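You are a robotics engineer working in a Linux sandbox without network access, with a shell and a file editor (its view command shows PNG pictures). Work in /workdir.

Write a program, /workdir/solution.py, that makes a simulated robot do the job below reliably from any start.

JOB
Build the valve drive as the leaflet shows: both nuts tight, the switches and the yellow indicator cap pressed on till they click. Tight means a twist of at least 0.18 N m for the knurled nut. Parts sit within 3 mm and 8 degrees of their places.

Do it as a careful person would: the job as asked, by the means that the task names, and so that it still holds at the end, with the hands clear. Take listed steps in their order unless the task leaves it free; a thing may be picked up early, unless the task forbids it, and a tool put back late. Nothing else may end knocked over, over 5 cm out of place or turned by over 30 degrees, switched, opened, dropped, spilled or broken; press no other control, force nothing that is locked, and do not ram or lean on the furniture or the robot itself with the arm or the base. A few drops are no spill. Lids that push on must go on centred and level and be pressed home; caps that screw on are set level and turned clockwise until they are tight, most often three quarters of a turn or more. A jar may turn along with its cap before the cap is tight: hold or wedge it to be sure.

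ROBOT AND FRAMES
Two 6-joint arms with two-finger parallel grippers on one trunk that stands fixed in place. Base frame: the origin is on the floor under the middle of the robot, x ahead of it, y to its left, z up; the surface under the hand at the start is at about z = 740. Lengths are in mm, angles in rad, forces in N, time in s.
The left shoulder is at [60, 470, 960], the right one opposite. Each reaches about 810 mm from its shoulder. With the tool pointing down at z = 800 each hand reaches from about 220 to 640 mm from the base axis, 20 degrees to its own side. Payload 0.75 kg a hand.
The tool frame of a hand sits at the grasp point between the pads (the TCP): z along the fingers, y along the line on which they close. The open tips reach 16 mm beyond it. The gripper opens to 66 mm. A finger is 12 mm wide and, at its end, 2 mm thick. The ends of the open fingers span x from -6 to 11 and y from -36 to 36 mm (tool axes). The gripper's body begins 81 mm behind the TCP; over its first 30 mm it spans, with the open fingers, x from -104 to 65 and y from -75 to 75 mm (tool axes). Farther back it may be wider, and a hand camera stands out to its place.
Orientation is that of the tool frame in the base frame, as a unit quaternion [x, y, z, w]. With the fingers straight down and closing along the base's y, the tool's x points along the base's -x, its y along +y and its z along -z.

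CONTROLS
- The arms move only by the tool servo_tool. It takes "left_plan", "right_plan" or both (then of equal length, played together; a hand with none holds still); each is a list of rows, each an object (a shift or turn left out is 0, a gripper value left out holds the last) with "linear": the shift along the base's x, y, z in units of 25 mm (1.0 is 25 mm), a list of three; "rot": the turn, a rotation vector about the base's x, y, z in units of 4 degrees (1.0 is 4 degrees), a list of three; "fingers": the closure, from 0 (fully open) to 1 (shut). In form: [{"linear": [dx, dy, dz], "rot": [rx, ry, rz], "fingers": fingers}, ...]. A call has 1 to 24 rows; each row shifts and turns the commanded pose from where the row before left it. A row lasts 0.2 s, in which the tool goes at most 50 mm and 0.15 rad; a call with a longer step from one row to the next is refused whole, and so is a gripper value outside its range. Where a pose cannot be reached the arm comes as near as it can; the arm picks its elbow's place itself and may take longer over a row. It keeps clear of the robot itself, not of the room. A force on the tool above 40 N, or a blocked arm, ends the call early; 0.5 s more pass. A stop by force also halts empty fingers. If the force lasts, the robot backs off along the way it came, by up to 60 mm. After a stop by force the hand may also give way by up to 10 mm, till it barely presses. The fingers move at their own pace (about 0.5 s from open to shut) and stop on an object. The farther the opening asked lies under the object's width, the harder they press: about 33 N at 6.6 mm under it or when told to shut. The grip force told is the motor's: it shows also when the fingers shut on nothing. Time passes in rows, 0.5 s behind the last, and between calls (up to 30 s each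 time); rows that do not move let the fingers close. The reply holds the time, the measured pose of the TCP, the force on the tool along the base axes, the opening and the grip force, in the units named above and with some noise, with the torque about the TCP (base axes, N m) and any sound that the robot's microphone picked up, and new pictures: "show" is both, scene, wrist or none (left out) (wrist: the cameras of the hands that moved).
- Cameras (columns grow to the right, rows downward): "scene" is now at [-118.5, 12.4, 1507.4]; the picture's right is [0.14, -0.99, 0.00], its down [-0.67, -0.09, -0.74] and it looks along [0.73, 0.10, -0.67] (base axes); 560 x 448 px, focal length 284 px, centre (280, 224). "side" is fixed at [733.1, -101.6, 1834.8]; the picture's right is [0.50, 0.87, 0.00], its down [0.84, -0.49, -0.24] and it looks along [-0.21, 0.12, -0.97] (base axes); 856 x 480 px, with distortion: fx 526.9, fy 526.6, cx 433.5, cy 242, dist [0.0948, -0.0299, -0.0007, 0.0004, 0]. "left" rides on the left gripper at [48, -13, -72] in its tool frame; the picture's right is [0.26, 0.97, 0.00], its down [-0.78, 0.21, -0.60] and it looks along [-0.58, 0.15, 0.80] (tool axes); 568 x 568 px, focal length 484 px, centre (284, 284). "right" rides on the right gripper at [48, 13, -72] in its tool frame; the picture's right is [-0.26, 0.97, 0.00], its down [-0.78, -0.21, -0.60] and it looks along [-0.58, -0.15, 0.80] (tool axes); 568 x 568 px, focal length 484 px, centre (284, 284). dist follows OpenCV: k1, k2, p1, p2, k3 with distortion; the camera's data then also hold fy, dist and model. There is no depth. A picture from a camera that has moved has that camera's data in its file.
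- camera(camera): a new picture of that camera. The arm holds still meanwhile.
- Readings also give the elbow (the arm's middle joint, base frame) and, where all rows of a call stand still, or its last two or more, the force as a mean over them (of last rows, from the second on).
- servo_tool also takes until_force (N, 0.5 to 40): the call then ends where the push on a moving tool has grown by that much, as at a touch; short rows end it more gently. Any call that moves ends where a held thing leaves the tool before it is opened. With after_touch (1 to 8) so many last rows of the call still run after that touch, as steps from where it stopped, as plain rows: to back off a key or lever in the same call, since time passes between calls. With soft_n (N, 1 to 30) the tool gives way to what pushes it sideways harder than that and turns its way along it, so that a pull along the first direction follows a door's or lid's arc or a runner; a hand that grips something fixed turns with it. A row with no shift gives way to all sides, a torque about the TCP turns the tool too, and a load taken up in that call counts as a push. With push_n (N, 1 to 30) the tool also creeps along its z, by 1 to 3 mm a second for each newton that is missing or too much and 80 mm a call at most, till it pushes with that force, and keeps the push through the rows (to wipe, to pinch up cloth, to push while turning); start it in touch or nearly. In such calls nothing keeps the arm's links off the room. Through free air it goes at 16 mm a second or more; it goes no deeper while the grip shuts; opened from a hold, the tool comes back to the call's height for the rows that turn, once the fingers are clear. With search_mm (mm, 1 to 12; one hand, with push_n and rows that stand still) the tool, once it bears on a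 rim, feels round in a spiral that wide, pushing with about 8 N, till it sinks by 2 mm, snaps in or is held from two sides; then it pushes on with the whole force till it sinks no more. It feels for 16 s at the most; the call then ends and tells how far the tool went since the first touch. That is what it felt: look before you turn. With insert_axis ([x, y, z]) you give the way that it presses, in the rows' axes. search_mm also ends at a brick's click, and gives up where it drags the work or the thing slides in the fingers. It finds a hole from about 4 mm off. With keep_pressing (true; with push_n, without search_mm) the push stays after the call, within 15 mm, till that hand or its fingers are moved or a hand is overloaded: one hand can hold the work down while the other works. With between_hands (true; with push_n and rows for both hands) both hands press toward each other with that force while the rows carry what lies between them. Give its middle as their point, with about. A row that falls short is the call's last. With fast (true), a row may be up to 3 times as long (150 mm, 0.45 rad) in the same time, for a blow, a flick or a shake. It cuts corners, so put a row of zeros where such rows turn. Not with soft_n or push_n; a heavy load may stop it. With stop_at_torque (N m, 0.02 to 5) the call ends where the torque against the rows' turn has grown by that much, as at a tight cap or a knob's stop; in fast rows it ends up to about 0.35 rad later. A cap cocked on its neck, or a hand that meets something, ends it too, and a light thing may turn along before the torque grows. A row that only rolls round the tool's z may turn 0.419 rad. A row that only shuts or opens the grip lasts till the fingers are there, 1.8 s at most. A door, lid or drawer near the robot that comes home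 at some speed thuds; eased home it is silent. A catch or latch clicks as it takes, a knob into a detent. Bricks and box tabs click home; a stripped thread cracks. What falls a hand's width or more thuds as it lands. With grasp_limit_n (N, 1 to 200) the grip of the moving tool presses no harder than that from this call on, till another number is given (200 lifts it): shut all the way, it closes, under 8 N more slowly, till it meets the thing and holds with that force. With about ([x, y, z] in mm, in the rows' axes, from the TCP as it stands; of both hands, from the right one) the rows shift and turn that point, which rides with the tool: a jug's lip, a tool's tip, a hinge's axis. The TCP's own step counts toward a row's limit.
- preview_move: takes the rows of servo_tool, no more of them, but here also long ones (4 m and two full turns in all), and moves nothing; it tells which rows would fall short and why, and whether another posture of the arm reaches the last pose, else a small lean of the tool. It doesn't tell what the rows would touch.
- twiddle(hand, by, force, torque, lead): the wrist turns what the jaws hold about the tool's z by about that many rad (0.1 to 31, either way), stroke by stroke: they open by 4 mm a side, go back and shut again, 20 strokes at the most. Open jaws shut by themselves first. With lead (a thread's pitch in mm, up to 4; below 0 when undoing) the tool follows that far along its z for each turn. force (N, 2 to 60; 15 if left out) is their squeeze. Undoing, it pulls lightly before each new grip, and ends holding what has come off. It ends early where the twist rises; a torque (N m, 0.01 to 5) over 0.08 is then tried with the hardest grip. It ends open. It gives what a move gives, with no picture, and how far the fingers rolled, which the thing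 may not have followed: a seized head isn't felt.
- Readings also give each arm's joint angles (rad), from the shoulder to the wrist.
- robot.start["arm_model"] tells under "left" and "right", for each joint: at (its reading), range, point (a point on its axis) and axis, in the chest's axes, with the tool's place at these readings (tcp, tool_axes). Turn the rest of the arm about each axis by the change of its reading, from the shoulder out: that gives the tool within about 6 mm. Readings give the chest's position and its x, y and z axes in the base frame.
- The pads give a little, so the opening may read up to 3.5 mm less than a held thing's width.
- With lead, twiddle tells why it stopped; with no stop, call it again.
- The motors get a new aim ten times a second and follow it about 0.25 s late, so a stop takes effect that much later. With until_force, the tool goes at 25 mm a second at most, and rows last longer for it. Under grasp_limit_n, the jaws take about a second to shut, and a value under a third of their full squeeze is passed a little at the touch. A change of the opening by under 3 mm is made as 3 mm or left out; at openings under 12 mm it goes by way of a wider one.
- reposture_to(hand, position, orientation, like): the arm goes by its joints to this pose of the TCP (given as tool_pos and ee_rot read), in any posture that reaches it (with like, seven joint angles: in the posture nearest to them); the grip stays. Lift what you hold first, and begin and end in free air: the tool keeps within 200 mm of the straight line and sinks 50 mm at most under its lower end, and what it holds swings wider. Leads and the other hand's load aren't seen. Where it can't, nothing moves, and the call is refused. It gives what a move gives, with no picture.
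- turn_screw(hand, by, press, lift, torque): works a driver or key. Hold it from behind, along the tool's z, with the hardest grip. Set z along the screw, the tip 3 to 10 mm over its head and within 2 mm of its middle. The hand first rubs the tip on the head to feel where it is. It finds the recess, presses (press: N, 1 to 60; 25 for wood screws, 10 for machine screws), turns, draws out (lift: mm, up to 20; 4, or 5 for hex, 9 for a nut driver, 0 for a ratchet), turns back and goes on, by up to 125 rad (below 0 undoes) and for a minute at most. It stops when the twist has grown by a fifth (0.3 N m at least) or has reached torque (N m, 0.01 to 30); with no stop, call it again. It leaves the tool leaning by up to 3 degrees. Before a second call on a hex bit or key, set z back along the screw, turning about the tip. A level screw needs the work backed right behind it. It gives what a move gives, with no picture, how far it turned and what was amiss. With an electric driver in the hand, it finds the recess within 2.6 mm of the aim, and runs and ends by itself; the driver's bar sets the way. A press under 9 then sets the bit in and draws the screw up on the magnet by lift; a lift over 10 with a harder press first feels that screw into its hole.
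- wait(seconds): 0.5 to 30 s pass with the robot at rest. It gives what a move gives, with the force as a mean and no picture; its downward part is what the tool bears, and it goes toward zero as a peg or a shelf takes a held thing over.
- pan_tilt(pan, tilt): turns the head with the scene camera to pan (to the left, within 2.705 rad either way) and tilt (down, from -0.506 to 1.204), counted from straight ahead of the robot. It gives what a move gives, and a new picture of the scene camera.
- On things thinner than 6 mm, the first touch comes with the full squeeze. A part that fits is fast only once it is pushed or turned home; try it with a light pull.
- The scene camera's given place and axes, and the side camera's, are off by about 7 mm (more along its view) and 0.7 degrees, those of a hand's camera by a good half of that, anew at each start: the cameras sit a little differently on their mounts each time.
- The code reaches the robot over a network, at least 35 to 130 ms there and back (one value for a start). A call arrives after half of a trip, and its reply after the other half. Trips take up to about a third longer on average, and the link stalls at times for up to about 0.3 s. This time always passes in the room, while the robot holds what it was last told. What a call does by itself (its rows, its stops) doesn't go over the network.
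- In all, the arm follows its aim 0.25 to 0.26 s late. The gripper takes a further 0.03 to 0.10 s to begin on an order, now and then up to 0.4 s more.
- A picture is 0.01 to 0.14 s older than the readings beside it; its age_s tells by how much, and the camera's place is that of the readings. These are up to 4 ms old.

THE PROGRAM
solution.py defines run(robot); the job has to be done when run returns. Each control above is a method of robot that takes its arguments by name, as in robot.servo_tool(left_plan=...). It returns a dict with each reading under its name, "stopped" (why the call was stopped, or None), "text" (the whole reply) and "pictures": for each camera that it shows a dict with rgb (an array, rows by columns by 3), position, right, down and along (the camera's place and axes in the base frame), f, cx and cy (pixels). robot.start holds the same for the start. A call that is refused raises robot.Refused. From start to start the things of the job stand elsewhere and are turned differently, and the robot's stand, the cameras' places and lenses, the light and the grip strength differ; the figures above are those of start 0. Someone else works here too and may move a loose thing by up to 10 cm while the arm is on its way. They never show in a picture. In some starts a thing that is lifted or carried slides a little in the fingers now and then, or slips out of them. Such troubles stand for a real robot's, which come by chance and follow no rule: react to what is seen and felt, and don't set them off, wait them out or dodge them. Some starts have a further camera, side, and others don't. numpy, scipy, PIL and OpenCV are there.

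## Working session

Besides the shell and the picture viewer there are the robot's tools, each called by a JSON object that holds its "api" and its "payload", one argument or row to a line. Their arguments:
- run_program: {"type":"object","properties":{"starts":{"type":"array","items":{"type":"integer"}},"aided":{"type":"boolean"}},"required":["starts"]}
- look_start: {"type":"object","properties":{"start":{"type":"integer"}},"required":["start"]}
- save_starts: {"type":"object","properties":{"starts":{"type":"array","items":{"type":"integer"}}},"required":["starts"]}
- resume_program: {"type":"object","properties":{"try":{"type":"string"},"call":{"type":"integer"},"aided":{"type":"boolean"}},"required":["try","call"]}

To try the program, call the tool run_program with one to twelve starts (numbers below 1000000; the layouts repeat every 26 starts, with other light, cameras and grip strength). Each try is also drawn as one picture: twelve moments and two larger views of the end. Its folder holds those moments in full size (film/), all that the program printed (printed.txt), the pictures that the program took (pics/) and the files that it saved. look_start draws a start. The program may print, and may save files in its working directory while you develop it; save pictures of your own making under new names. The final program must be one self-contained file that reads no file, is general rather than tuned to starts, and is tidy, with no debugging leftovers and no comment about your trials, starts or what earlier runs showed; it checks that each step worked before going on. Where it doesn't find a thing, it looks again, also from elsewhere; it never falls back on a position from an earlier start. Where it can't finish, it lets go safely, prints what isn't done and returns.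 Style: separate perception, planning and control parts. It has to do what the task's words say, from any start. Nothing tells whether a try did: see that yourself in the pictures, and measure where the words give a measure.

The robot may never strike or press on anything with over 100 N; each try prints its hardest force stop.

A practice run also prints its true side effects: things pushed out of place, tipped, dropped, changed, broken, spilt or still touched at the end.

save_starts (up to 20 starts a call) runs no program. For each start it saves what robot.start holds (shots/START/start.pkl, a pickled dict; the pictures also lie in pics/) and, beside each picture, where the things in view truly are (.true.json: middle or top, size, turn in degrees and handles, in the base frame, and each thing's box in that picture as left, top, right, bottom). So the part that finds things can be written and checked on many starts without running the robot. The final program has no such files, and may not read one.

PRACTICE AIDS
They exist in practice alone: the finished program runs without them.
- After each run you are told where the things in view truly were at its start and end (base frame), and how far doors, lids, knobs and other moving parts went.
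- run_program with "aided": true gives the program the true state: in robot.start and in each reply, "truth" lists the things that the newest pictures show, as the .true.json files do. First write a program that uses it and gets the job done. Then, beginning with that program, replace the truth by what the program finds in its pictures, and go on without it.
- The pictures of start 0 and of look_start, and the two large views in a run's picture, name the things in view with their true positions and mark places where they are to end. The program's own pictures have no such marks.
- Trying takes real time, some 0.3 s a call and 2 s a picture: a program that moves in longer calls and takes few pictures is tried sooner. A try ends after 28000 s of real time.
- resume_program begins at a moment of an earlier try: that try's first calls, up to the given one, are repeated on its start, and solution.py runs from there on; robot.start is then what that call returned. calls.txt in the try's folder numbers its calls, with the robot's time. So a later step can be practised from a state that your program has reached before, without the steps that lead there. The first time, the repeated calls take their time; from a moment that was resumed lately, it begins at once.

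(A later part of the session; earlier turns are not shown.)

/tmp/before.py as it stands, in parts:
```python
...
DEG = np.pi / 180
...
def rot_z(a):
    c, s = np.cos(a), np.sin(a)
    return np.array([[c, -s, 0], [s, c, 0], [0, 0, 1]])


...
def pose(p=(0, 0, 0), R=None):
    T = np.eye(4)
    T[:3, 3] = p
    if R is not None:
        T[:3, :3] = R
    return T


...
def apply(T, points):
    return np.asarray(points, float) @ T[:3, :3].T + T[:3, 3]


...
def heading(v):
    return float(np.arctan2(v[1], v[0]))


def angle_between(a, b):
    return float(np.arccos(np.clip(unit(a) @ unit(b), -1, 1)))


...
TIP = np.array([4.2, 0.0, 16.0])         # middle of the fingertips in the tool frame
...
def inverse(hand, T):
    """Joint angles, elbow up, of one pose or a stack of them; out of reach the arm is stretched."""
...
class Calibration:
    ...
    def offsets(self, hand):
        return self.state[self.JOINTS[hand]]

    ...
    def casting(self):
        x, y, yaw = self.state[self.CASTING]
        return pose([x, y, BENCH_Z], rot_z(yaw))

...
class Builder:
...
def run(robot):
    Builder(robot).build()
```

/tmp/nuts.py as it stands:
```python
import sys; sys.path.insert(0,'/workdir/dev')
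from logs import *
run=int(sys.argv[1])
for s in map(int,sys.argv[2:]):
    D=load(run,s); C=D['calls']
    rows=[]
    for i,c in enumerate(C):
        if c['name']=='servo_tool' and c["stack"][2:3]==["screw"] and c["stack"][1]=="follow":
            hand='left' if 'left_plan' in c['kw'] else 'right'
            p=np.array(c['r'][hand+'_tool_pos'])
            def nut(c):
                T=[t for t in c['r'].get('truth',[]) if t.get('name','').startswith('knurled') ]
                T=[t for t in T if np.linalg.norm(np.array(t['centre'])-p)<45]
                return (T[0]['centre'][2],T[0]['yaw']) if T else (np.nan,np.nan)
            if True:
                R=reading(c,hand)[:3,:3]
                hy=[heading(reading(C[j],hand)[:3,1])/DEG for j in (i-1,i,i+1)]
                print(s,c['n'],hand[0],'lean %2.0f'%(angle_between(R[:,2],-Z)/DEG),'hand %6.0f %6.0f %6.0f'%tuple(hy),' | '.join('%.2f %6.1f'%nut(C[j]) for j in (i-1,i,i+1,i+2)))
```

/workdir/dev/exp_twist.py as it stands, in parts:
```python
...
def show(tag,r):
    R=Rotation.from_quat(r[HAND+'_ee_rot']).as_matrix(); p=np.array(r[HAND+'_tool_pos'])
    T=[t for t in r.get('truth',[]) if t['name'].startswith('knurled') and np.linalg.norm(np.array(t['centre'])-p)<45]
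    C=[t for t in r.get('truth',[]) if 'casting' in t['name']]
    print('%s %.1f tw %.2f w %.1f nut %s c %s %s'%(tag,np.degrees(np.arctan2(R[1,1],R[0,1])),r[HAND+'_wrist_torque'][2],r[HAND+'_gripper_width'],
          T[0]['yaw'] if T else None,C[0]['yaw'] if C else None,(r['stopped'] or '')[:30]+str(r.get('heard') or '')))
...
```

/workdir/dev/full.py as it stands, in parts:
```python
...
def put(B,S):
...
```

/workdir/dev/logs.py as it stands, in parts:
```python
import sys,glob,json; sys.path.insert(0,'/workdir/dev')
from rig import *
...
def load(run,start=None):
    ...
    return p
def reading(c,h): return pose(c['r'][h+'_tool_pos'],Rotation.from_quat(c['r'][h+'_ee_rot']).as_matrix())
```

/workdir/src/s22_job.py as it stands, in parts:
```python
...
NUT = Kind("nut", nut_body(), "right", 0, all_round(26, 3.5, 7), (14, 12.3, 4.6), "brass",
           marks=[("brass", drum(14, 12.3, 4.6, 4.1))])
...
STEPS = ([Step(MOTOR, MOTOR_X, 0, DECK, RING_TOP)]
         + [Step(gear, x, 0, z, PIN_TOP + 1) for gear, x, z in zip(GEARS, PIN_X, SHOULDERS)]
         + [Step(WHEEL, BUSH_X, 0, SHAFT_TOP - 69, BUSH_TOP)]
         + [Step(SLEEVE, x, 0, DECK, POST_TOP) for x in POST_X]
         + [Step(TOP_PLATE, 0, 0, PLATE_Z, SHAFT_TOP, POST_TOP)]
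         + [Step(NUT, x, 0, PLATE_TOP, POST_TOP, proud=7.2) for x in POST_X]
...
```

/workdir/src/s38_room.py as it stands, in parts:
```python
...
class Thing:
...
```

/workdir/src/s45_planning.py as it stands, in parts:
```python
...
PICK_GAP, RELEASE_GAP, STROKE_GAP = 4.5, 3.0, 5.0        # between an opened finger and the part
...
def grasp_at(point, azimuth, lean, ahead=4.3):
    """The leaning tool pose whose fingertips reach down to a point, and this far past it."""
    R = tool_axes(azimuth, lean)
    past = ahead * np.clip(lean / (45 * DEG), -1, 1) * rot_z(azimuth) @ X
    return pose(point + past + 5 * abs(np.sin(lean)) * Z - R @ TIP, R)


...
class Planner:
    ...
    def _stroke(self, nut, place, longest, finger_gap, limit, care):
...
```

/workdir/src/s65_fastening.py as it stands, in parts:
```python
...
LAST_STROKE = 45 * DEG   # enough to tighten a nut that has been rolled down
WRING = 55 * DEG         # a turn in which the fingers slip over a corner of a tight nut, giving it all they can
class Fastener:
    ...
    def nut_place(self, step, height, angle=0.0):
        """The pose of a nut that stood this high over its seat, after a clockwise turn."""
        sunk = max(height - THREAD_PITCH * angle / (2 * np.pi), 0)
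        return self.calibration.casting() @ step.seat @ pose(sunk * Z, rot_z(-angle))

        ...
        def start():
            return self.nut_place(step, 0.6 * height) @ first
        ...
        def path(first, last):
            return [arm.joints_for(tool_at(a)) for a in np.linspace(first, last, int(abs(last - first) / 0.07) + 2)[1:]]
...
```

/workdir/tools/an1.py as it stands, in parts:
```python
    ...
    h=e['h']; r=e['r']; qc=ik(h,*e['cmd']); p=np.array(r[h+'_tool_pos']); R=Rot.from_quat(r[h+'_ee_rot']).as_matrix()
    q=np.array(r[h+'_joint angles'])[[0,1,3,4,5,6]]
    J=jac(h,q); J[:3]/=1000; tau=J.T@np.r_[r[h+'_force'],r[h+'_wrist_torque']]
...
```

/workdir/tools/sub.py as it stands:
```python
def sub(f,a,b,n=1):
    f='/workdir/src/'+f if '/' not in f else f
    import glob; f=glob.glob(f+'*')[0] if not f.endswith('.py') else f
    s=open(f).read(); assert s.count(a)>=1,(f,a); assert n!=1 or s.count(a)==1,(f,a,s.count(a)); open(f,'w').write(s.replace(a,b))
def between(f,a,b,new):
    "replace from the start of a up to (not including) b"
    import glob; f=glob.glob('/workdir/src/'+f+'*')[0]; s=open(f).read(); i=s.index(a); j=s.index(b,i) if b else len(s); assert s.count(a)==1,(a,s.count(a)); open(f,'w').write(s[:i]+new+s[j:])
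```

```bash
cd /workdir; grep -n "AMPLE_STROKE\|STROKE_GAP\|RELEASE_GAP\|^LENIENT" src/s45_planning.py | head; sed -n '/    def strain/,/    def crowding/p' src/s45_planning.py; cat src/s25_kinematics.py | sed -n 1,110p
```

```text
7:PICK_GAP, RELEASE_GAP, STROKE_GAP = 4.5, 3.0, 5.0        # between an opened finger and the part
15:AMPLE_STROKE = 30 * DEG                  # in a shorter one, the pads may only rock from a corner of the nut onto a flat
17:LENIENT = 1.22                           # limit of strain for a move that is under way
289:                exact[i, h] = costs(poses[i], HANDS[h], RELEASE_GAP if i == 1 else PICK_GAP)
404:        best = self._stroke(nut, place, longest, STROKE_GAP, 1.0, 1.0)
405:        if best is None or best[2] < AMPLE_STROKE:
406:            best = self._stroke(nut, place, AMPLE_STROKE, RELEASE_GAP, 1.33, 0.4) or best
    def strain(self, hand, tools, limit=1.0):
        cost = strain(hand, tools, self.room.calibration.offsets(hand), limit)
        for T in (T for shunned_hand, T in self.shunned if shunned_hand == hand):
            near = np.linalg.norm(tools[..., :3, 3] - T[:3, 3], axis=-1) < 12
            cost = cost + 2.0 * (near & ((tools[..., :3, :3] * T[:3, :3]).sum((-1, -2)) > 1 + 2 * np.cos(20 * DEG)))
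        return cost

    def handling(self, hand, tools, lift, limit):
        """Strain at these poses and behind them; the hand also has to be able to go straight up from them."""
        raised = tools.copy()
        raised[..., 2, 3] += lift
        cost = self.strain(hand, tools, limit) + 0.3 * self.strain(hand, backed_off(tools), limit)
        return np.where(np.linalg.norm(wrist_of(hand, raised), axis=-1) < REACH + 15 * limit - 13, cost, np.inf)

    def crowding(self, hand, tools, width, finger_gap, without, lenient=False):
from s20_models import *  # LINK

# =====================================================================================
# Kinematics of the arms (joints: base, shoulder, elbow, forearm roll, wrist pitch, wrist roll)
# =====================================================================================

SHOULDER = {"left": np.array([60.0, 470.0, 960.0]), "right": np.array([60.0, -470.0, 960.0])}
UPPER_ARM = np.array([60.0, 0.0, 300.0])
FOREARM, HAND_LENGTH = 300.0, 199.5
REACH = 598.0            # farthest useful distance of the wrist from the shoulder
BODY_FRONT, BODY_TOP = 186.0, 842.0      # the robot's own body, with a margin
OUTERMOST = np.array([(64, 26, -71), (64, -26, -71), (64, 26, -97), (64, -26, -97), (34, 75, -80), (34, -75, -80),
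                      (-24, 75, -80), (-24, -75, -80), (-108, 26, -99), (-108, -26, -99), (-108, 26, -140),
                      (-108, -26, -140), (30, 35, -140), (30, -35, -140), (35, 0, -180), (35, 0, -225)], float)
STIFFNESS = np.array([72.0, 280.0, 240.0, 46.0, 95.0, 10.4]) * 1e3      # N mm / rad


def forward(hand, q, with_jacobian=False):
    side = SIDE[hand]
    base = rot_z(side * q[0])
    upper = base @ rot_y(q[1])
    fore = upper @ rot_y(q[2])
    rolled = fore @ rot_z(side * q[3])
    R = rolled @ rot_y(q[4]) @ rot_z(side * q[5])
    elbow = SHOULDER[hand] + upper @ UPPER_ARM
    wrist = elbow + FOREARM * fore[:, 2]
    T = pose(wrist + HAND_LENGTH * R[:, 2], R)
    if not with_jacobian:
        return T
    axes = np.array([side * Z, base[:, 1], base[:, 1], side * fore[:, 2], rolled[:, 1], side * R[:, 2]])
    pivots = np.array([SHOULDER[hand], SHOULDER[hand], elbow, wrist, wrist, wrist])
    return T, np.vstack([np.cross(axes, T[:3, 3] - pivots).T, axes.T])


def wrist_of(hand, T):
    return T[..., :3, 3] - HAND_LENGTH * T[..., :3, 2] - SHOULDER[hand]


def inverse(hand, T):
    """Joint angles, elbow up, of one pose or a stack of them; out of reach the arm is stretched."""
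    side, upper, offset = SIDE[hand], norm(UPPER_ARM), np.arctan2(UPPER_ARM[0], UPPER_ARM[2])
    x, y, z = np.moveaxis(wrist_of(hand, T), -1, 0)
    bend = np.arccos(np.clip((x * x + y * y + z * z - upper ** 2 - FOREARM ** 2) / (2 * upper * FOREARM), -1, 1))
    shoulder = np.arctan2(np.hypot(x, y), z) - offset
    shoulder = shoulder - np.arctan2(FOREARM * np.sin(bend), upper + FOREARM * np.cos(bend))
    base, pitch = np.arctan2(y, x)[..., None], (shoulder + bend + offset)[..., None]
    radial = np.cos(base) * T[..., 0, :3] + np.sin(base) * T[..., 1, :3]
    across = np.cos(base) * T[..., 1, :3] - np.sin(base) * T[..., 0, :3]
    below = np.cos(pitch) * radial - np.sin(pitch) * T[..., 2, :3]
    along = np.sin(pitch) * radial + np.cos(pitch) * T[..., 2, :3]
    return np.stack([side * base[..., 0], shoulder, bend + offset, side * np.arctan2(across[..., 2], below[..., 2]),
                     np.arccos(np.clip(along[..., 2], -1, 1)), side * np.arctan2(along[..., 1], -along[..., 0])], -1)


def lag_of(q):
    """How far each joint's command has to lead it: for its sag, and either way for its friction."""
    upper, fore, hand = np.sin(np.cumsum(q[[1, 2, 4]]))
    sag = [0, -10.8 - 12.3 * upper - 4.6 * fore - 10.9 * hand, -0.8 - 1.1 * upper - 6 * fore + 9.5 * hand,
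           0, 0.3 + 1.2 * hand, 0]
    friction = [0.5 + 3.3 * abs(upper), 9 + 10.5 * abs(upper), 6.9, 3.9, 2.6, 2.7]
    return np.array(sag) * 1e-3, np.array(friction) * 1e-3


def bearing(hand, point):
    return heading(point[:2] - SHOULDER[hand][:2])


def tool_axes(azimuth, lean=0.0):
    """Fingers down and leaning toward the azimuth, with the camera behind and below them."""
    return rot_z(azimuth) @ rot_y(np.pi - lean)


def strain(hand, T, offsets, limit):
    """0 for an easy posture, more near the arm's limits, its singular wrist or the robot's body, infinite beyond."""
    q = inverse(hand, T) - offsets
    reach = np.linalg.norm(wrist_of(hand, T), axis=-1)
    corners = spread_out(T, OUTERMOST)
    off_body = np.maximum(corners[..., 0] - BODY_FRONT, corners[..., 2] - BODY_TOP).min(-1)
    shares = np.stack([1 + (reach - REACH) / np.where(reach < REACH, 23, 15), (q[..., 1] - 1.1) / 0.09,
                       (q[..., 2] - 2.35) / 0.3, (np.abs(q[..., 3]) - 0.8) / 1.0, (0.55 - q[..., 4]) / 0.3,
                       (q[..., 4] - 1.85) / 0.25, (np.abs(q[..., 5]) - 2.0) / 0.8, (30 - off_body) / 22])
    return np.where(shares.max(0) <= limit, (np.maximum(shares, 0) ** 2).sum(0), np.inf)
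```

```bash
cd /workdir; grep -h " stroke " runs/03[58]_*/notes.txt runs/03[01]_*/notes.txt runs/02[7-9]_*/notes.txt 2>/dev/null | awk '{print $5, $6}' | sort -n | uniq -c | head -30; python3 - <<'E'
import sys; sys.path.insert(0,'/workdir/dev')
from logs import *
D=load(38,226); C=D['calls']
for c in C:
    if c['n'] in (703,704,711,712,504,505,506):
        h='left' if c['n']>600 else 'right'
        print(c['n'],np.array(c['r'][h+'_joint angles']).round(2).tolist(),c['r'][h+'_tool_pos'],c['r'][h+'_gripper_width'],[ (t['centre'],t['yaw']) for t in c['r']['truth'] if 'casting' in t['name']])
last=None
for c in C:
    T=[(t['centre'][0],t['centre'][1],t['yaw']) for t in c['r'].get('truth',[]) if 'casting' in t['name']]
    if T and (last is None or np.abs(np.subtract(T[0],last)).max()>1.5): print(c['n'],T[0],c['stack'][1:5]); last=T[0]
E
```

```text
      1 12.00 56.00
      1 21.00 60.00
      1 24.00 36.00
      2 30.00 52.00
      1 31.50 48.00
      1 31.50 52.00
      1 34.50 48.00
      1 37.50 36.00
      1 43.50 36.00
      1 63.00 48.00
      1 67.50 48.00
      1 69.00 48.00
      1 72.00 44.00
      1 93.00 36.00
      1 93.00 40.00
      1 93.00 44.00
      1 96.00 44.00
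      1 97.50 36.00
      1 99.00 24.00
      1 102.00 24.00
      2 106.50 36.00
      1 108.00 36.00
      1 108.00 40.00
      1 112.50 40.00
      2 117.00 24.00
      1 129.00 28.00
      1 132.00 32.00
      1 135.00 32.00
      1 138.00 28.00
      1 139.50 28.00
504 [0.79, 0.92, 0.0, 0.86, 0.17, 1.06, -0.62] [481.6, -2.2, 843.1] 23.1 [([571.0, 25.0, 788.0], 20.0)]
505 [0.87, 0.89, 0.0, 0.9, -0.17, 0.99, 0.38] [493.2, -4.4, 851.8] 0.0 [([568.0, 23.0, 788.0], 21.0)]
506 [0.87, 0.89, 0.0, 0.9, -0.17, 0.99, 0.38] [493.4, -5.0, 851.7] 35.0 [([568.0, 23.0, 788.0], 21.0)]
703 [0.57, 1.01, 0.0, 0.91, 0.18, 0.33, -0.17] [661.4, 69.5, 841.2] 24.8 [([568.0, 23.0, 788.0], 21.0)]
704 [0.44, 1.2, 0.0, 0.52, 0.83, 0.82, -1.09] [663.1, 67.7, 846.5] 23.1 [([568.0, 23.0, 788.0], 21.0)]
711 [0.57, 1.01, 0.0, 0.92, 0.17, 0.33, -0.16] [661.2, 69.6, 839.9] 24.8 [([568.0, 23.0, 788.0], 21.0)]
712 [0.44, 1.22, 0.0, 0.49, 0.82, 0.84, -1.08] [663.3, 66.6, 845.1] 23.1 [([568.0, 23.0, 788.0], 21.0)]
1 (577.0, 10.0, 14.0) ['travel', 'park', 'survey', 'go']
271 (576.0, 15.0, 16.0) ['follow', 'move', 'lower', 'put_on']
273 (575.0, 18.0, 17.0) ['follow', 'move', 'lower', 'put_on']
275 (573.0, 24.0, 20.0) ['follow', 'travel', 'view', 'relocate_casting']
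439 (572.0, 26.0, 21.0) ['rub', 'roll', 'roll_down', 'tighten']
505 (568.0, 23.0, 21.0) ['follow', 'screw', 'probed', 'tighten']
```

```bash
cd /workdir; grep " stroke " runs/03[0-8]_*/notes.txt runs/02[4-9]_*/notes.txt 2>/dev/null | awk '$5<60' ; cat > /tmp/win.py <<'E'
import sys,subprocess; sys.path.insert(0,'/workdir/dev')
from full import *
class R: pass
lines=subprocess.run("grep ' stroke ' /workdir/runs/03[0-8]_*/notes.txt /workdir/runs/02[7-9]_*/notes.txt | awk '$5<60'",shell=True,capture_output=True,text=True).stdout.splitlines()
for l in lines:
    f,rest=l.split(':',1); n=int(rest.split()[0]); D=pickle.load(open(f.replace('notes.txt','log.pkl'),'rb'))
    if not D.get('marks'): continue
    m=max([k for k in D['marks'] if k<=n],default=None)
    if m is None: continue
    r=R(); r.start=D['calls'][0]['r']; B=Builder(r); put(B,D['marks'][m]); room=B.room
    step=[s for s in STEPS if s.kind is NUT and s not in room.fitted][0]
    nut=Thing(NUT.body,room.calibration.casting()@step.seat,NUT); room.parts.append(nut); P=B.fastener.planner
    out=[]
    for longest,gp,lim,care in ((300,STROKE_GAP,1,1),(30,RELEASE_GAP,1.33,.4),(45,RELEASE_GAP,1.33,.4)):
        b=P._stroke(nut,nut.pose,longest*DEG,gp,lim,care)
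        if b is None: out.append('none'); continue
        q=np.array([inverse(b[0],nut.pose@pose(R=rot_z(-a))@b[1])-room.calibration.offsets(b[0]) for a in np.linspace(0,b[2],9)])
        out.append('%s %4.1f lean %2.0f q1max %.2f q4min %.2f q3 %.2f..%.2f'%(b[0][0],b[2]/DEG,angle_between(b[1][:3,2],-Z)/DEG,q[:,1].max(),q[:,4].min(),q[0,3],q[-1,3]))
    print(f.split('/')[-2],nut.pose[:2,3],' | '.join(out))
E
python3 /tmp/win.py; python3 -c "
import pickle,glob
s=pickle.load(open(sorted(glob.glob('/workdir/shots/*/start.pkl'))[0],'rb')); print([j['range'] for j in s['arm_model']['left']['joints']] if 'joints' in s['arm_model']['left'] else s['arm_model']['left'])"
```

```text
runs/035_start161/notes.txt:408 681s stroke left 43.50 36.00 44.00
runs/035_start161/notes.txt:517 895s stroke left 37.50 36.00 44.00
runs/035_start173/notes.txt:333 530s stroke right 34.50 48.00 48.00
runs/038_start225/notes.txt:365 576s stroke right 31.50 48.00 48.00
runs/038_start226/notes.txt:568 880s stroke left 30.00 52.00 52.00
runs/025_start30/notes.txt:404 614s stroke left 24.00 48.00 52.00
runs/025_start30/notes.txt:806 1301s stroke left 24.00 48.00 52.00
runs/025_start30/notes.txt:816 1313s stroke left 24.00 48.00 52.00
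runs/025_start30/notes.txt:825 1324s stroke left 24.00 48.00 52.00
runs/025_start30/notes.txt:836 1336s stroke left 24.00 48.00 52.00
runs/025_start40/notes.txt:352 571s stroke left 42.00 40.00 48.00
runs/025_start40/notes.txt:441 764s stroke left 42.00 40.00 48.00
runs/025_start43/notes.txt:552 956s stroke right 57.00 40.00 52.00
runs/025_start43/notes.txt:562 971s stroke right 57.00 40.00 52.00
runs/025_start43/notes.txt:570 981s stroke right 57.00 40.00 52.00
runs/025_start43/notes.txt:578 993s stroke right 57.00 40.00 52.00
runs/026_start48/notes.txt:398 630s stroke left 30.00 52.00 48.00
runs/026_start56/notes.txt:450 700s stroke left 21.00 52.00 52.00
runs/026_start57/notes.txt:441 691s stroke left 42.00 32.00 44.00
runs/026_start69/notes.txt:336 535s stroke right 33.00 48.00 52.00
runs/027_start96/notes.txt:379 583s stroke left 12.00 56.00 56.00
runs/029_start108/notes.txt:398 630s stroke left 30.00 52.00 52.00
runs/029_start118/notes.txt:428 687s stroke left 24.00 36.00 48.00
runs/029_start122/notes.txt:445 687s stroke left 21.00 60.00 60.00
runs/029_start126/notes.txt:378 640s stroke left 31.50 52.00 48.00
035_start161 [608.2  57.2] l 43.5 lean 36 q1max 1.13 q4min 0.63 q3 -0.48..0.13 | l 30.0 lean 32 q1max 1.07 q4min 0.78 q3 -0.30..0.10 | l 45.0 lean 36 q1max 1.18 q4min 0.63 q3 -0.49..0.10
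035_start161 [609.1  56.7] none | none | none
035_start173 [591.9 -11.1] r 34.5 lean 48 q1max 1.16 q4min 0.35 q3 0.73..0.26 | r 30.0 lean 40 q1max 1.13 q4min 0.60 q3 0.47..-0.00 | r 40.5 lean 44 q1max 1.19 q4min 0.46 q3 0.61..-0.09
038_start225 [594.6  -5.8] r 31.5 lean 48 q1max 1.16 q4min 0.39 q3 0.71..0.27 | r 30.0 lean 40 q1max 1.17 q4min 0.64 q3 0.45..-0.02 | r 42.0 lean 52 q1max 1.21 q4min 0.23 q3 0.82..0.02
038_start226 [662.3  56.7] l 25.5 lean 52 q1max 1.18 q4min 0.34 q3 0.33..0.82 | l 30.0 lean 52 q1max 1.21 q4min 0.33 q3 0.17..0.82 | l 34.5 lean 56 q1max 1.22 q4min 0.19 q3 0.11..0.96
027_start96 [668.   33.5] l 12.0 lean 64 q1max 1.18 q4min 0.34 q3 1.38..1.23 | l 19.5 lean 64 q1max 1.21 q4min 0.21 q3 1.44..1.21 | l 19.5 lean 64 q1max 1.21 q4min 0.21 q3 1.44..1.21
029_start108 [632.   18.7] l 24.0 lean 52 q1max 1.18 q4min 0.30 q3 0.38..0.78 | l 30.0 lean 52 q1max 1.20 q4min 0.27 q3 0.15..0.77 | l 30.0 lean 52 q1max 1.20 q4min 0.27 q3 0.15..0.77
029_start118 [660.3  78.7] l 19.5 lean 48 q1max 1.16 q4min 0.52 q3 -0.75..-0.53 | l 22.5 lean 36 q1max 1.20 q4min 0.90 q3 -0.24..0.10 | l 22.5 lean 36 q1max 1.20 q4min 0.90 q3 -0.24..0.10
029_start122 [666.5  42.7] l 15.0 lean 64 q1max 1.18 q4min 0.32 q3 1.49..1.26 | l 22.5 lean 60 q1max 1.22 q4min 0.22 q3 0.99..1.07 | l 22.5 lean 60 q1max 1.22 q4min 0.22 q3 0.99..1.07
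029_start126 [611.9  -9.9] r 28.5 lean 48 q1max 1.16 q4min 0.44 q3 -0.17..-0.70 | l 30.0 lean 48 q1max 1.17 q4min 0.43 q3 -0.22..0.55 | l 37.5 lean 52 q1max 1.20 q4min 0.29 q3 -0.38..0.72
{'at': [0.89291, 0.21293, 0.0, 1.39574, 0.0, 1.5495, 0.8889], 'range': [[-3.05433, 3.05433], [-1.81514, 1.22173], [0.0, 0.0], [0.03491, 3.10669], [-3.05433, 3.05433], [-1.8326, 2.19911], [-3.05433, 3.05433]], 'point': [[60.0, 470.0, -48.0], [60.0, 470.0, 0.0], [60.0, 470.0, 0.0], [136.2, 375.3, 280.6], [261.6, 219.6, 273.1], [324.2, 141.8, 269.3], [323.2, 143.1, 164.6]], 'axis': [[0.0, 0.0, -1.0], [0.7789, 0.6271, 0.0], [0.0, 0.0, 0.0], [0.7789, 0.6271, 0.0], [-0.6267, 0.7784, 0.0378], [0.7789, 0.6271, 0.0], [0.0104, -0.0129, 0.9999]], 'slides': [False, False, False, False, False, False, False], 'tcp': [322.2, 144.4, 69.6], 'tool_axes': [[-0.9999, 0.0032, 0.0097], [0.0033, 0.9999, 0.0129], [-0.0096, 0.0129, -0.9999]]}
```

```bash
cd /workdir; for s in 122 118; do grep -h "==\|SETB\|stroke\|turned\|snug" runs/029_start$s/notes.txt | awk '$1>420' | cut -c1-130 | head -24; python3 /tmp/nuts.py 29 $s | awk '$5>30'; done; sed -n '/^def grasp_at/,/^def /p' src/s45_planning.py; grep -n "^TIP" src/*.py; sed -n '/^def finger_solids/,/^def /p;/^def nut_body/,/^def /p' src/s20_models.py
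```

```text
445 687s stroke left 21.00 60.00 60.00
703 1273s turned 21.00 0.07 0.20 [-8.8  1.7  1.7] [ 0.1 -1.6  0.6 -0.3 -0.   0.2] 
711 1285s turned 21.00 0.00 -0.05 [-14.4   5.6   3.9] [-0.2 -0.5  0.1 -0.1  0.  -0.3] 
719 1295s turned 21.00 0.00 0.34 [-14.7   6.1   4.5] [-0.2 -0.3 -1.5 -0.2  0.1  0.3] 
727 1306s turned 21.00 0.00 0.23 [-12.4   3.4   2.8] [ 0.1 -1.4 -0.2 -0.4  0.4  0.4] 
735 1318s turned 21.00 0.00 0.23 [-12.6   4.    3.3] [ 0.3 -1.4  0.1 -0.1  0.3  0.2] 
743 1330s turned 21.00 0.00 0.32 [-12.4   4.5   3. ] [ 0.3 -1.7 -0.  -0.   0.2  0.3] 
751 1344s turned 21.00 0.00 0.01 [-5.7  1.3  4.1] [ 0.1 -1.4  1.2 -0.3  0.2  0.4] 
760 1355s turned 21.00 0.00 0.27 [-13.6   5.7   4.2] [-0.3 -0.8 -0.1 -0.2  0.3  0.3] 
768 1367s turned 21.00 0.00 0.17 [-11.1   2.6   2.9] [ 0.2 -1.7 -0.2 -0.1  0.3  0. ] 
777 1379s turned 21.00 0.00 0.23 [-9.2  2.8  3.4] [-0.2 -1.1  0.2 -0.1  0.2  0.7] 
785 1391s turned 21.00 0.03 0.36 [-13.1   4.    2.9] [-0.2 -1.3  0.1 -0.   0.1  0.4] 
793 1403s turned 21.00 0.00 0.33 [-12.4   3.6   1.9] [-0.3 -0.8 -0.3 -0.   0.   0.4] 
802 1416s turned 21.00 0.00 0.25 [-11.4   4.4   3.2] [ 0.  -1.8  0.7 -0.2  0.   0.4] 
810 1428s turned 21.00 0.00 0.33 [-13.1   3.9   3.1] [-0.4 -1.3 -0.1  0.1  0.1  0.3] 
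818 1441s turned 21.00 0.00 0.28 [-13.4   4.7   3.4] [-0.1 -1.5 -0.3  0.1  0.2  0.1] 
826 1454s turned 21.00 0.00 0.27 [-12.4   4.4   4.4] [-0.4 -1.3  0.2  0.3  0.3  0.3] 
834 1466s turned 21.00 0.00 0.19 [-9.3  1.5  2.4] [-0.5 -1.9  0.6  0.2  0.2  0.6] 
842 1478s turned 21.00 0.08 0.22 [-13.6   4.5   3.9] [-0.2 -1.7  0.2  0.1  0.4  0.1] 
844 1482s == switch
889 1548s == switch
933 1620s == green cam
973 1682s == orange cam
1016 1744s == indicator cap
122 703 l lean 62 hand     47     26     26 828.00  149.0 | 828.00  136.0 | 828.00  136.0 | 828.00  136.0
122 711 l lean 61 hand     47     25     25 828.00  136.0 | 828.00  115.0 | 828.00  115.0 | 828.00  115.0
122 719 l lean 61 hand     47     26     26 828.00  115.0 | 828.00   94.0 | 828.00   94.0 | 828.00   94.0
122 727 l lean 62 hand     47     26     26 828.00   94.0 | 828.00   93.0 | 828.00   93.0 | 828.00   93.0
122 735 l lean 61 hand     47     26     26 828.00   93.0 | 828.00   93.0 | 828.00   93.0 | 828.00   93.0
122 743 l lean 61 hand     47     26     26 828.00   93.0 | 828.00   93.0 | 828.00   93.0 | 828.00   93.0
122 751 l lean 61 hand     47     26     26 828.00   93.0 | 828.00   92.0 | 828.00   92.0 | 828.00   92.0
122 760 l lean 61 hand     47     26     26 828.00   92.0 | 828.00   92.0 | 828.00   92.0 | 828.00   92.0
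122 768 l lean 61 hand     47     26     26 828.00   92.0 | 828.00   92.0 | 828.00   92.0 | 828.00   92.0
122 777 l lean 61 hand     47     26     26 828.00   92.0 | 828.00   92.0 | 828.00   92.0 | 828.00   92.0
122 785 l lean 61 hand     47     26     26 828.00   92.0 | 828.00   92.0 | 828.00   92.0 | 828.00   92.0
122 793 l lean 61 hand     47     26     26 828.00   92.0 | 828.00   92.0 | 828.00   92.0 | 828.00   92.0
122 802 l lean 62 hand     47     26     26 828.00   92.0 | 828.00   92.0 | 828.00   92.0 | 828.00   92.0
122 810 l lean 61 hand     47     26     25 828.00   92.0 | 828.00   92.0 | 828.00   92.0 | 828.00   92.0
122 818 l lean 61 hand     47     25     25 828.00   92.0 | 828.00   92.0 | 828.00   92.0 | 828.00   92.0
122 826 l lean 61 hand     47     26     26 828.00   92.0 | 828.00   92.0 | 828.00   92.0 | 828.00   92.0
122 834 l lean 61 hand     47     26     26 828.00   91.0 | 828.00   91.0 | 828.00   91.0 | 828.00   91.0
122 842 l lean 61 hand     47     25     25 828.00   91.0 | 828.00   91.0 | 828.00   91.0 | 828.00   91.0
428 687s stroke left 24.00 36.00 48.00
506 846s turned 2.95 0.10 -0.17 [-17.9  12.6  -3.5] [-1.4  0.1 -1.   0.1  0.   0. ] stopped in row 3 (left hand): the torque grew 
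507 848s snug 0.29 23.70
518 861s turned 24.34 0.00 -0.05 [-32.7  20.    0. ] [-2.9  3.4  6.3  0.3  1.  -0. ] stopped in row 5 (left hand): the torque grew
519 863s snug 0.03 24.00
521 865s == switch
566 932s == switch
611 1002s == green cam
653 1063s == orange cam
695 1122s == indicator cap
def grasp_at(point, azimuth, lean, ahead=4.3):
    """The leaning tool pose whose fingertips reach down to a point, and this far past it."""
    R = tool_axes(azimuth, lean)
    past = ahead * np.clip(lean / (45 * DEG), -1, 1) * rot_z(azimuth) @ X
    return pose(point + past + 5 * abs(np.sin(lean)) * Z - R @ TIP, R)


class Grasps:
    """All grasps of a kind of part: tool poses in its frame, by grasp and by symmetric copy."""

    def __init__(self, kind, tumbled):
        count = kind.copies or 36
        copies = np.array([pose(R=rot_z(2 * np.pi * i / count)) for i in range(count)])
        leans = range(-100, 101, 5) if kind is SWITCH else range(-32, 57, 4)
        depths = (4.3, 0.0) if tumbled or kind is SWITCH else (4.3,)
        rows = []
        for order, (azimuths, width, points) in enumerate(kind.holds):
            makeshift = order > 0 and not kind.copies
            for azimuth, lean, (rank, point), ahead in itertools.product(azimuths, leans, enumerate(points), depths):
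                cost = (lean / 35) ** 2 + 0.5 * rank + 0.4 * (ahead == 0) + 1.5 * makeshift
                rows.append((grasp_at(point, azimuth * DEG, lean * DEG, ahead), width, cost))
            # A part that has tumbled is gripped round its waist, from any side.
            waist = width if kind.copies else round(2 * kind.body.cylinders[:, 2].max())
            for azimuth, lean, ahead in itertools.product(azimuths, range(-180, 180, 8),
                                                          depths * (tumbled and not makeshift)):
                R = tool_axes(azimuth * DEG, lean * DEG)
                rows.append((pose(kind.centre + points[0][1] * Y - R @ (TIP - ahead * Z), R), waist, 2.5 + (ahead == 0)))
        if tumbled and kind is TOP_PLATE:
            rows += [(FLIP @ T, *rest) for T, *rest in rows]
        body_points = gripper_points("left", 0)[1]
        rows = [(copies @ T, *rest) for T, *rest in rows if kind.body.distance(apply(T, body_points)).min() > 8]
        self.poses, self.widths, self.costs = map(np.array, zip(*rows))


grasps_of = functools.lru_cache(None)(Grasps)


def backed_off(tools, distance=LOOK_BACK, upward=1.0):
src/s20_models.py:10:TIP = np.array([4.2, 0.0, 16.0])         # middle of the fingertips in the tool frame
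def finger_solids(opening):
    body = Body()
    for side in (-1, 1):
        def section(xs, back, thick):
            return [finger_point(side, opening, x, back, out) for x in xs for out in (0, thick)]
        body.hull(section((-0.8, 9.2), 0, 1.6) + section((-26.3, 24.2), 75, 27))
        body.hull(section((10, 21.5), 59, 23) + section((10, 29), 64, 26)
                  + section((10, 33), 72, 28) + section((10, 33), 85, 28))
    return body


@functools.lru_cache(64)
def gripper_points(hand, opening):
def nut_body():
    body = Body().cylinder(0, 0, 7.75, 0, 4.1, 0.5).cylinder(0, 0, 12.55, 4.1, 14, 0.5)
    body.circle(0, 0, 0.1, 7.75, 32, 0.6).circle(0, 0, 4.4, 12.55, 48, 0.6).circle(0, 0, 14, 12.35, 48)
    return body.circle(0, 0, 0, 4.3, 24).circle(0, 0, 14, 4.3, 24)


def switch_body():Traceback (most recent call last):
  File "/tmp/nuts.py", line 17, in <module>
    hy=[heading(reading(C[j],hand)[:3,1])/DEG for j in (i-1,i,i+1)]
                ~~~~~~~^^^^^^^^^^^
  File "/workdir/dev/logs.py", line 19, in reading
    def reading(c,h): return pose(c['r'][h+'_tool_pos'],Rotation.from_quat(c['r'][h+'_ee_rot']).as_matrix())
                                  ~~~~~~^^^^^^^^^^^^^^^
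KeyError: 'left_tool_pos'
```

```bash
cd /workdir; python3 - <<'E'
import sys; sys.path.insert(0,'tools')
from sub import sub
sub('s65',"LAST_STROKE = 45 * DEG   # enough to tighten a nut that has been rolled down\n",
"LAST_STROKE = 45 * DEG   # from one flat of a nut to the next: enough to tighten one that has been rolled down\n"
"MOST_ROLL = 18 * DEG     # of a leaning hand about its own axis, to make up for a shorter stroke\n")
sub('s65','''            return self.nut_place(step, height, angle) @ grasp

''','''            roll = rot_z(max(angle - span, 0) / steepness)
            return self.nut_place(step, height, min(angle, span)) @ grasp @ pose(TIP - roll @ TIP, roll)

''')
sub('s65','''        upright = angle_between(grasp[:3, 2], -Z) < 14 * DEG
''','''        steepness = -grasp[2, 2]
        upright, farthest = steepness > np.cos(14 * DEG), span + np.clip(LAST_STROKE - span, 0, MOST_ROLL * steepness)
''')
sub('s65',"(min(span, WRING), {}) if down","(min(farthest, WRING), {}) if down")
sub('s65','''resisted, wrung = "torque" in (arm.stopped or ""), wrung + angle
''','''resisted, wrung = "torque" in (arm.stopped or ""), wrung + angle * down
''')
sub('s65',"last = min(angle + WRING, span + 4 * DEG * upright)","last = min(angle + WRING, farthest)")
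E
sed -n '/    def screw/,$p' src/s65_fastening.py
python3 - <<'E'
import sys; sys.path.insert(0,'/workdir/dev')
from rig import *
g=grasp_at(5*Z,0,52*DEG); st=-g[2,2]
for a in (0,5,11):
    roll=rot_z(a*DEG/st); T=g@pose(TIP-roll@TIP,roll)
    print(a,heading(T[:3,1])/DEG,apply(T,TIP),apply(T,TIP+12*Y),apply(T,TIP-12*Y))
E
```

```text
    def screw(self, step, nut, height, hand, grasp, span, opening):
        """Turn a nut clockwise stroke by stroke, till it is down and stops the wrist time after time.

        At a stop the hand swings back and loosens the nut a little, so the last turn is one with no stop.
        """
        def tool_at(angle):
            roll = rot_z(max(angle - span, 0) / steepness)
            return self.nut_place(step, height, min(angle, span)) @ grasp @ pose(TIP - roll @ TIP, roll)

        def path(first, last):
            return [arm.joints_for(tool_at(a)) for a in np.linspace(first, last, int(abs(last - first) / 0.07) + 2)[1:]]
        arm = self.eyes.use(hand)
        steepness = -grasp[2, 2]
        upright, farthest = steepness > np.cos(14 * DEG), span + np.clip(LAST_STROKE - span, 0, MOST_ROLL * steepness)
        stops, total, overturned, wrung, around, down = 0, 0.0, 0.0, 0.0, False, False
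        enough = 2 if span > 25 * DEG else 4
        while not nut.fast:
            if stops > enough + 3 or total > 9 * 2 * np.pi:
                self.planner.shunned.append((hand, tool_at(0)))
                raise Setback("the nut does not come down tight")
            if around:
                height = self.gauge(arm, step, nut, height)[0]
                arm.settle(tool_at(0), side=1.3, height=1.5, turn=2 * DEG)
            else:
                height = self.look_at(arm, step, nut, height, grasp, opening)
                self.surround(arm, tool_at(0), opening)
            arm.grip(0)
            if abs(arm.opening - NUT_WIDTH) > 3.5:
                arm.grip(opening)
                raise Setback("the fingers did not close on the nut")
            angle, guard = (min(farthest, WRING), {}) if down else (span, {"stop_at_torque": TIGHT})
            if not arm.follow(path(0, angle), 25, free=False, **guard):
                short = heading(arm.tool[:3, 1]) - heading(tool_at(angle)[:3, 1])
                angle -= np.clip((short + 0.2) % (2 * np.pi) - 0.2, 0, angle)
            resisted, wrung = "torque" in (arm.stopped or ""), wrung + angle * down
            log("turned", angle / DEG, height, arm.torque @ arm.tool[:3, 2] / arm.tool[2, 2], arm.force, gap(arm.tool, tool_at(angle)) * [1, 1, 1, 57, 57, 57], (arm.stopped or "")[:70])  # LINK
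            if resisted:
                last = min(angle + WRING, farthest)
                arm.follow(path(angle, last), 25, free=False, rest=1)
                log("snug", arm.torque @ arm.tool[:3, 2] / arm.tool[2, 2], arm.opening)  # LINK
                angle, wrung = last, last - angle
            arm.grip(opening)
            self.calibration.loosen(0.5 if upright else 1.0)
            stops, total = (stops + 1) * resisted, total + max(angle, 0.5)
            overturned += max(angle, 0.6) * (height < SEATED)
            height = max(height - THREAD_PITCH * angle / (2 * np.pi), 0)
            # Fingers too weak to stop the wrist slip on the seated nut, and then it is as tight as they can make it.
            down |= (stops >= enough and height < SEATED * (2 + stops - enough)) or overturned > 3.3 * np.pi
            nut.fast = down and wrung > 0.8 * WRING
            around = upright and not nut.fast
            if around:
                arm.sync()
                arm.follow(path(angle, 0), swing=0.35 if span > np.pi else ROW_TURN)
            else:
                arm.move(backed_off(arm.tool), 14)
        nut.pose, nut.threaded = self.nut_place(step, 0), True
0 90.0 [4.3 0.  8.9] [ 4.3 12.   8.9] [  4.3 -12.    8.9]
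5 84.97913452738445 [4.3 0.  8.9] [ 5.3 11.9 10.3] [  3.3 -11.9   7.6]
11 78.77486449100718 [4.3 0.  8.9] [ 6.6 11.4 11.8] [  2.  -11.4   6. ]
```

```bash
cd /workdir; python3 tools/build.py dev/solution_039.py; cp dev/exp_probe.py solution.py; uptime
```

```text
dev/solution_039.py 3238 lines; unused: [] ; long: 0 
 15:17:47 up  7:59,  0 users,  load average: 0.27, 0.11, 0.03
```

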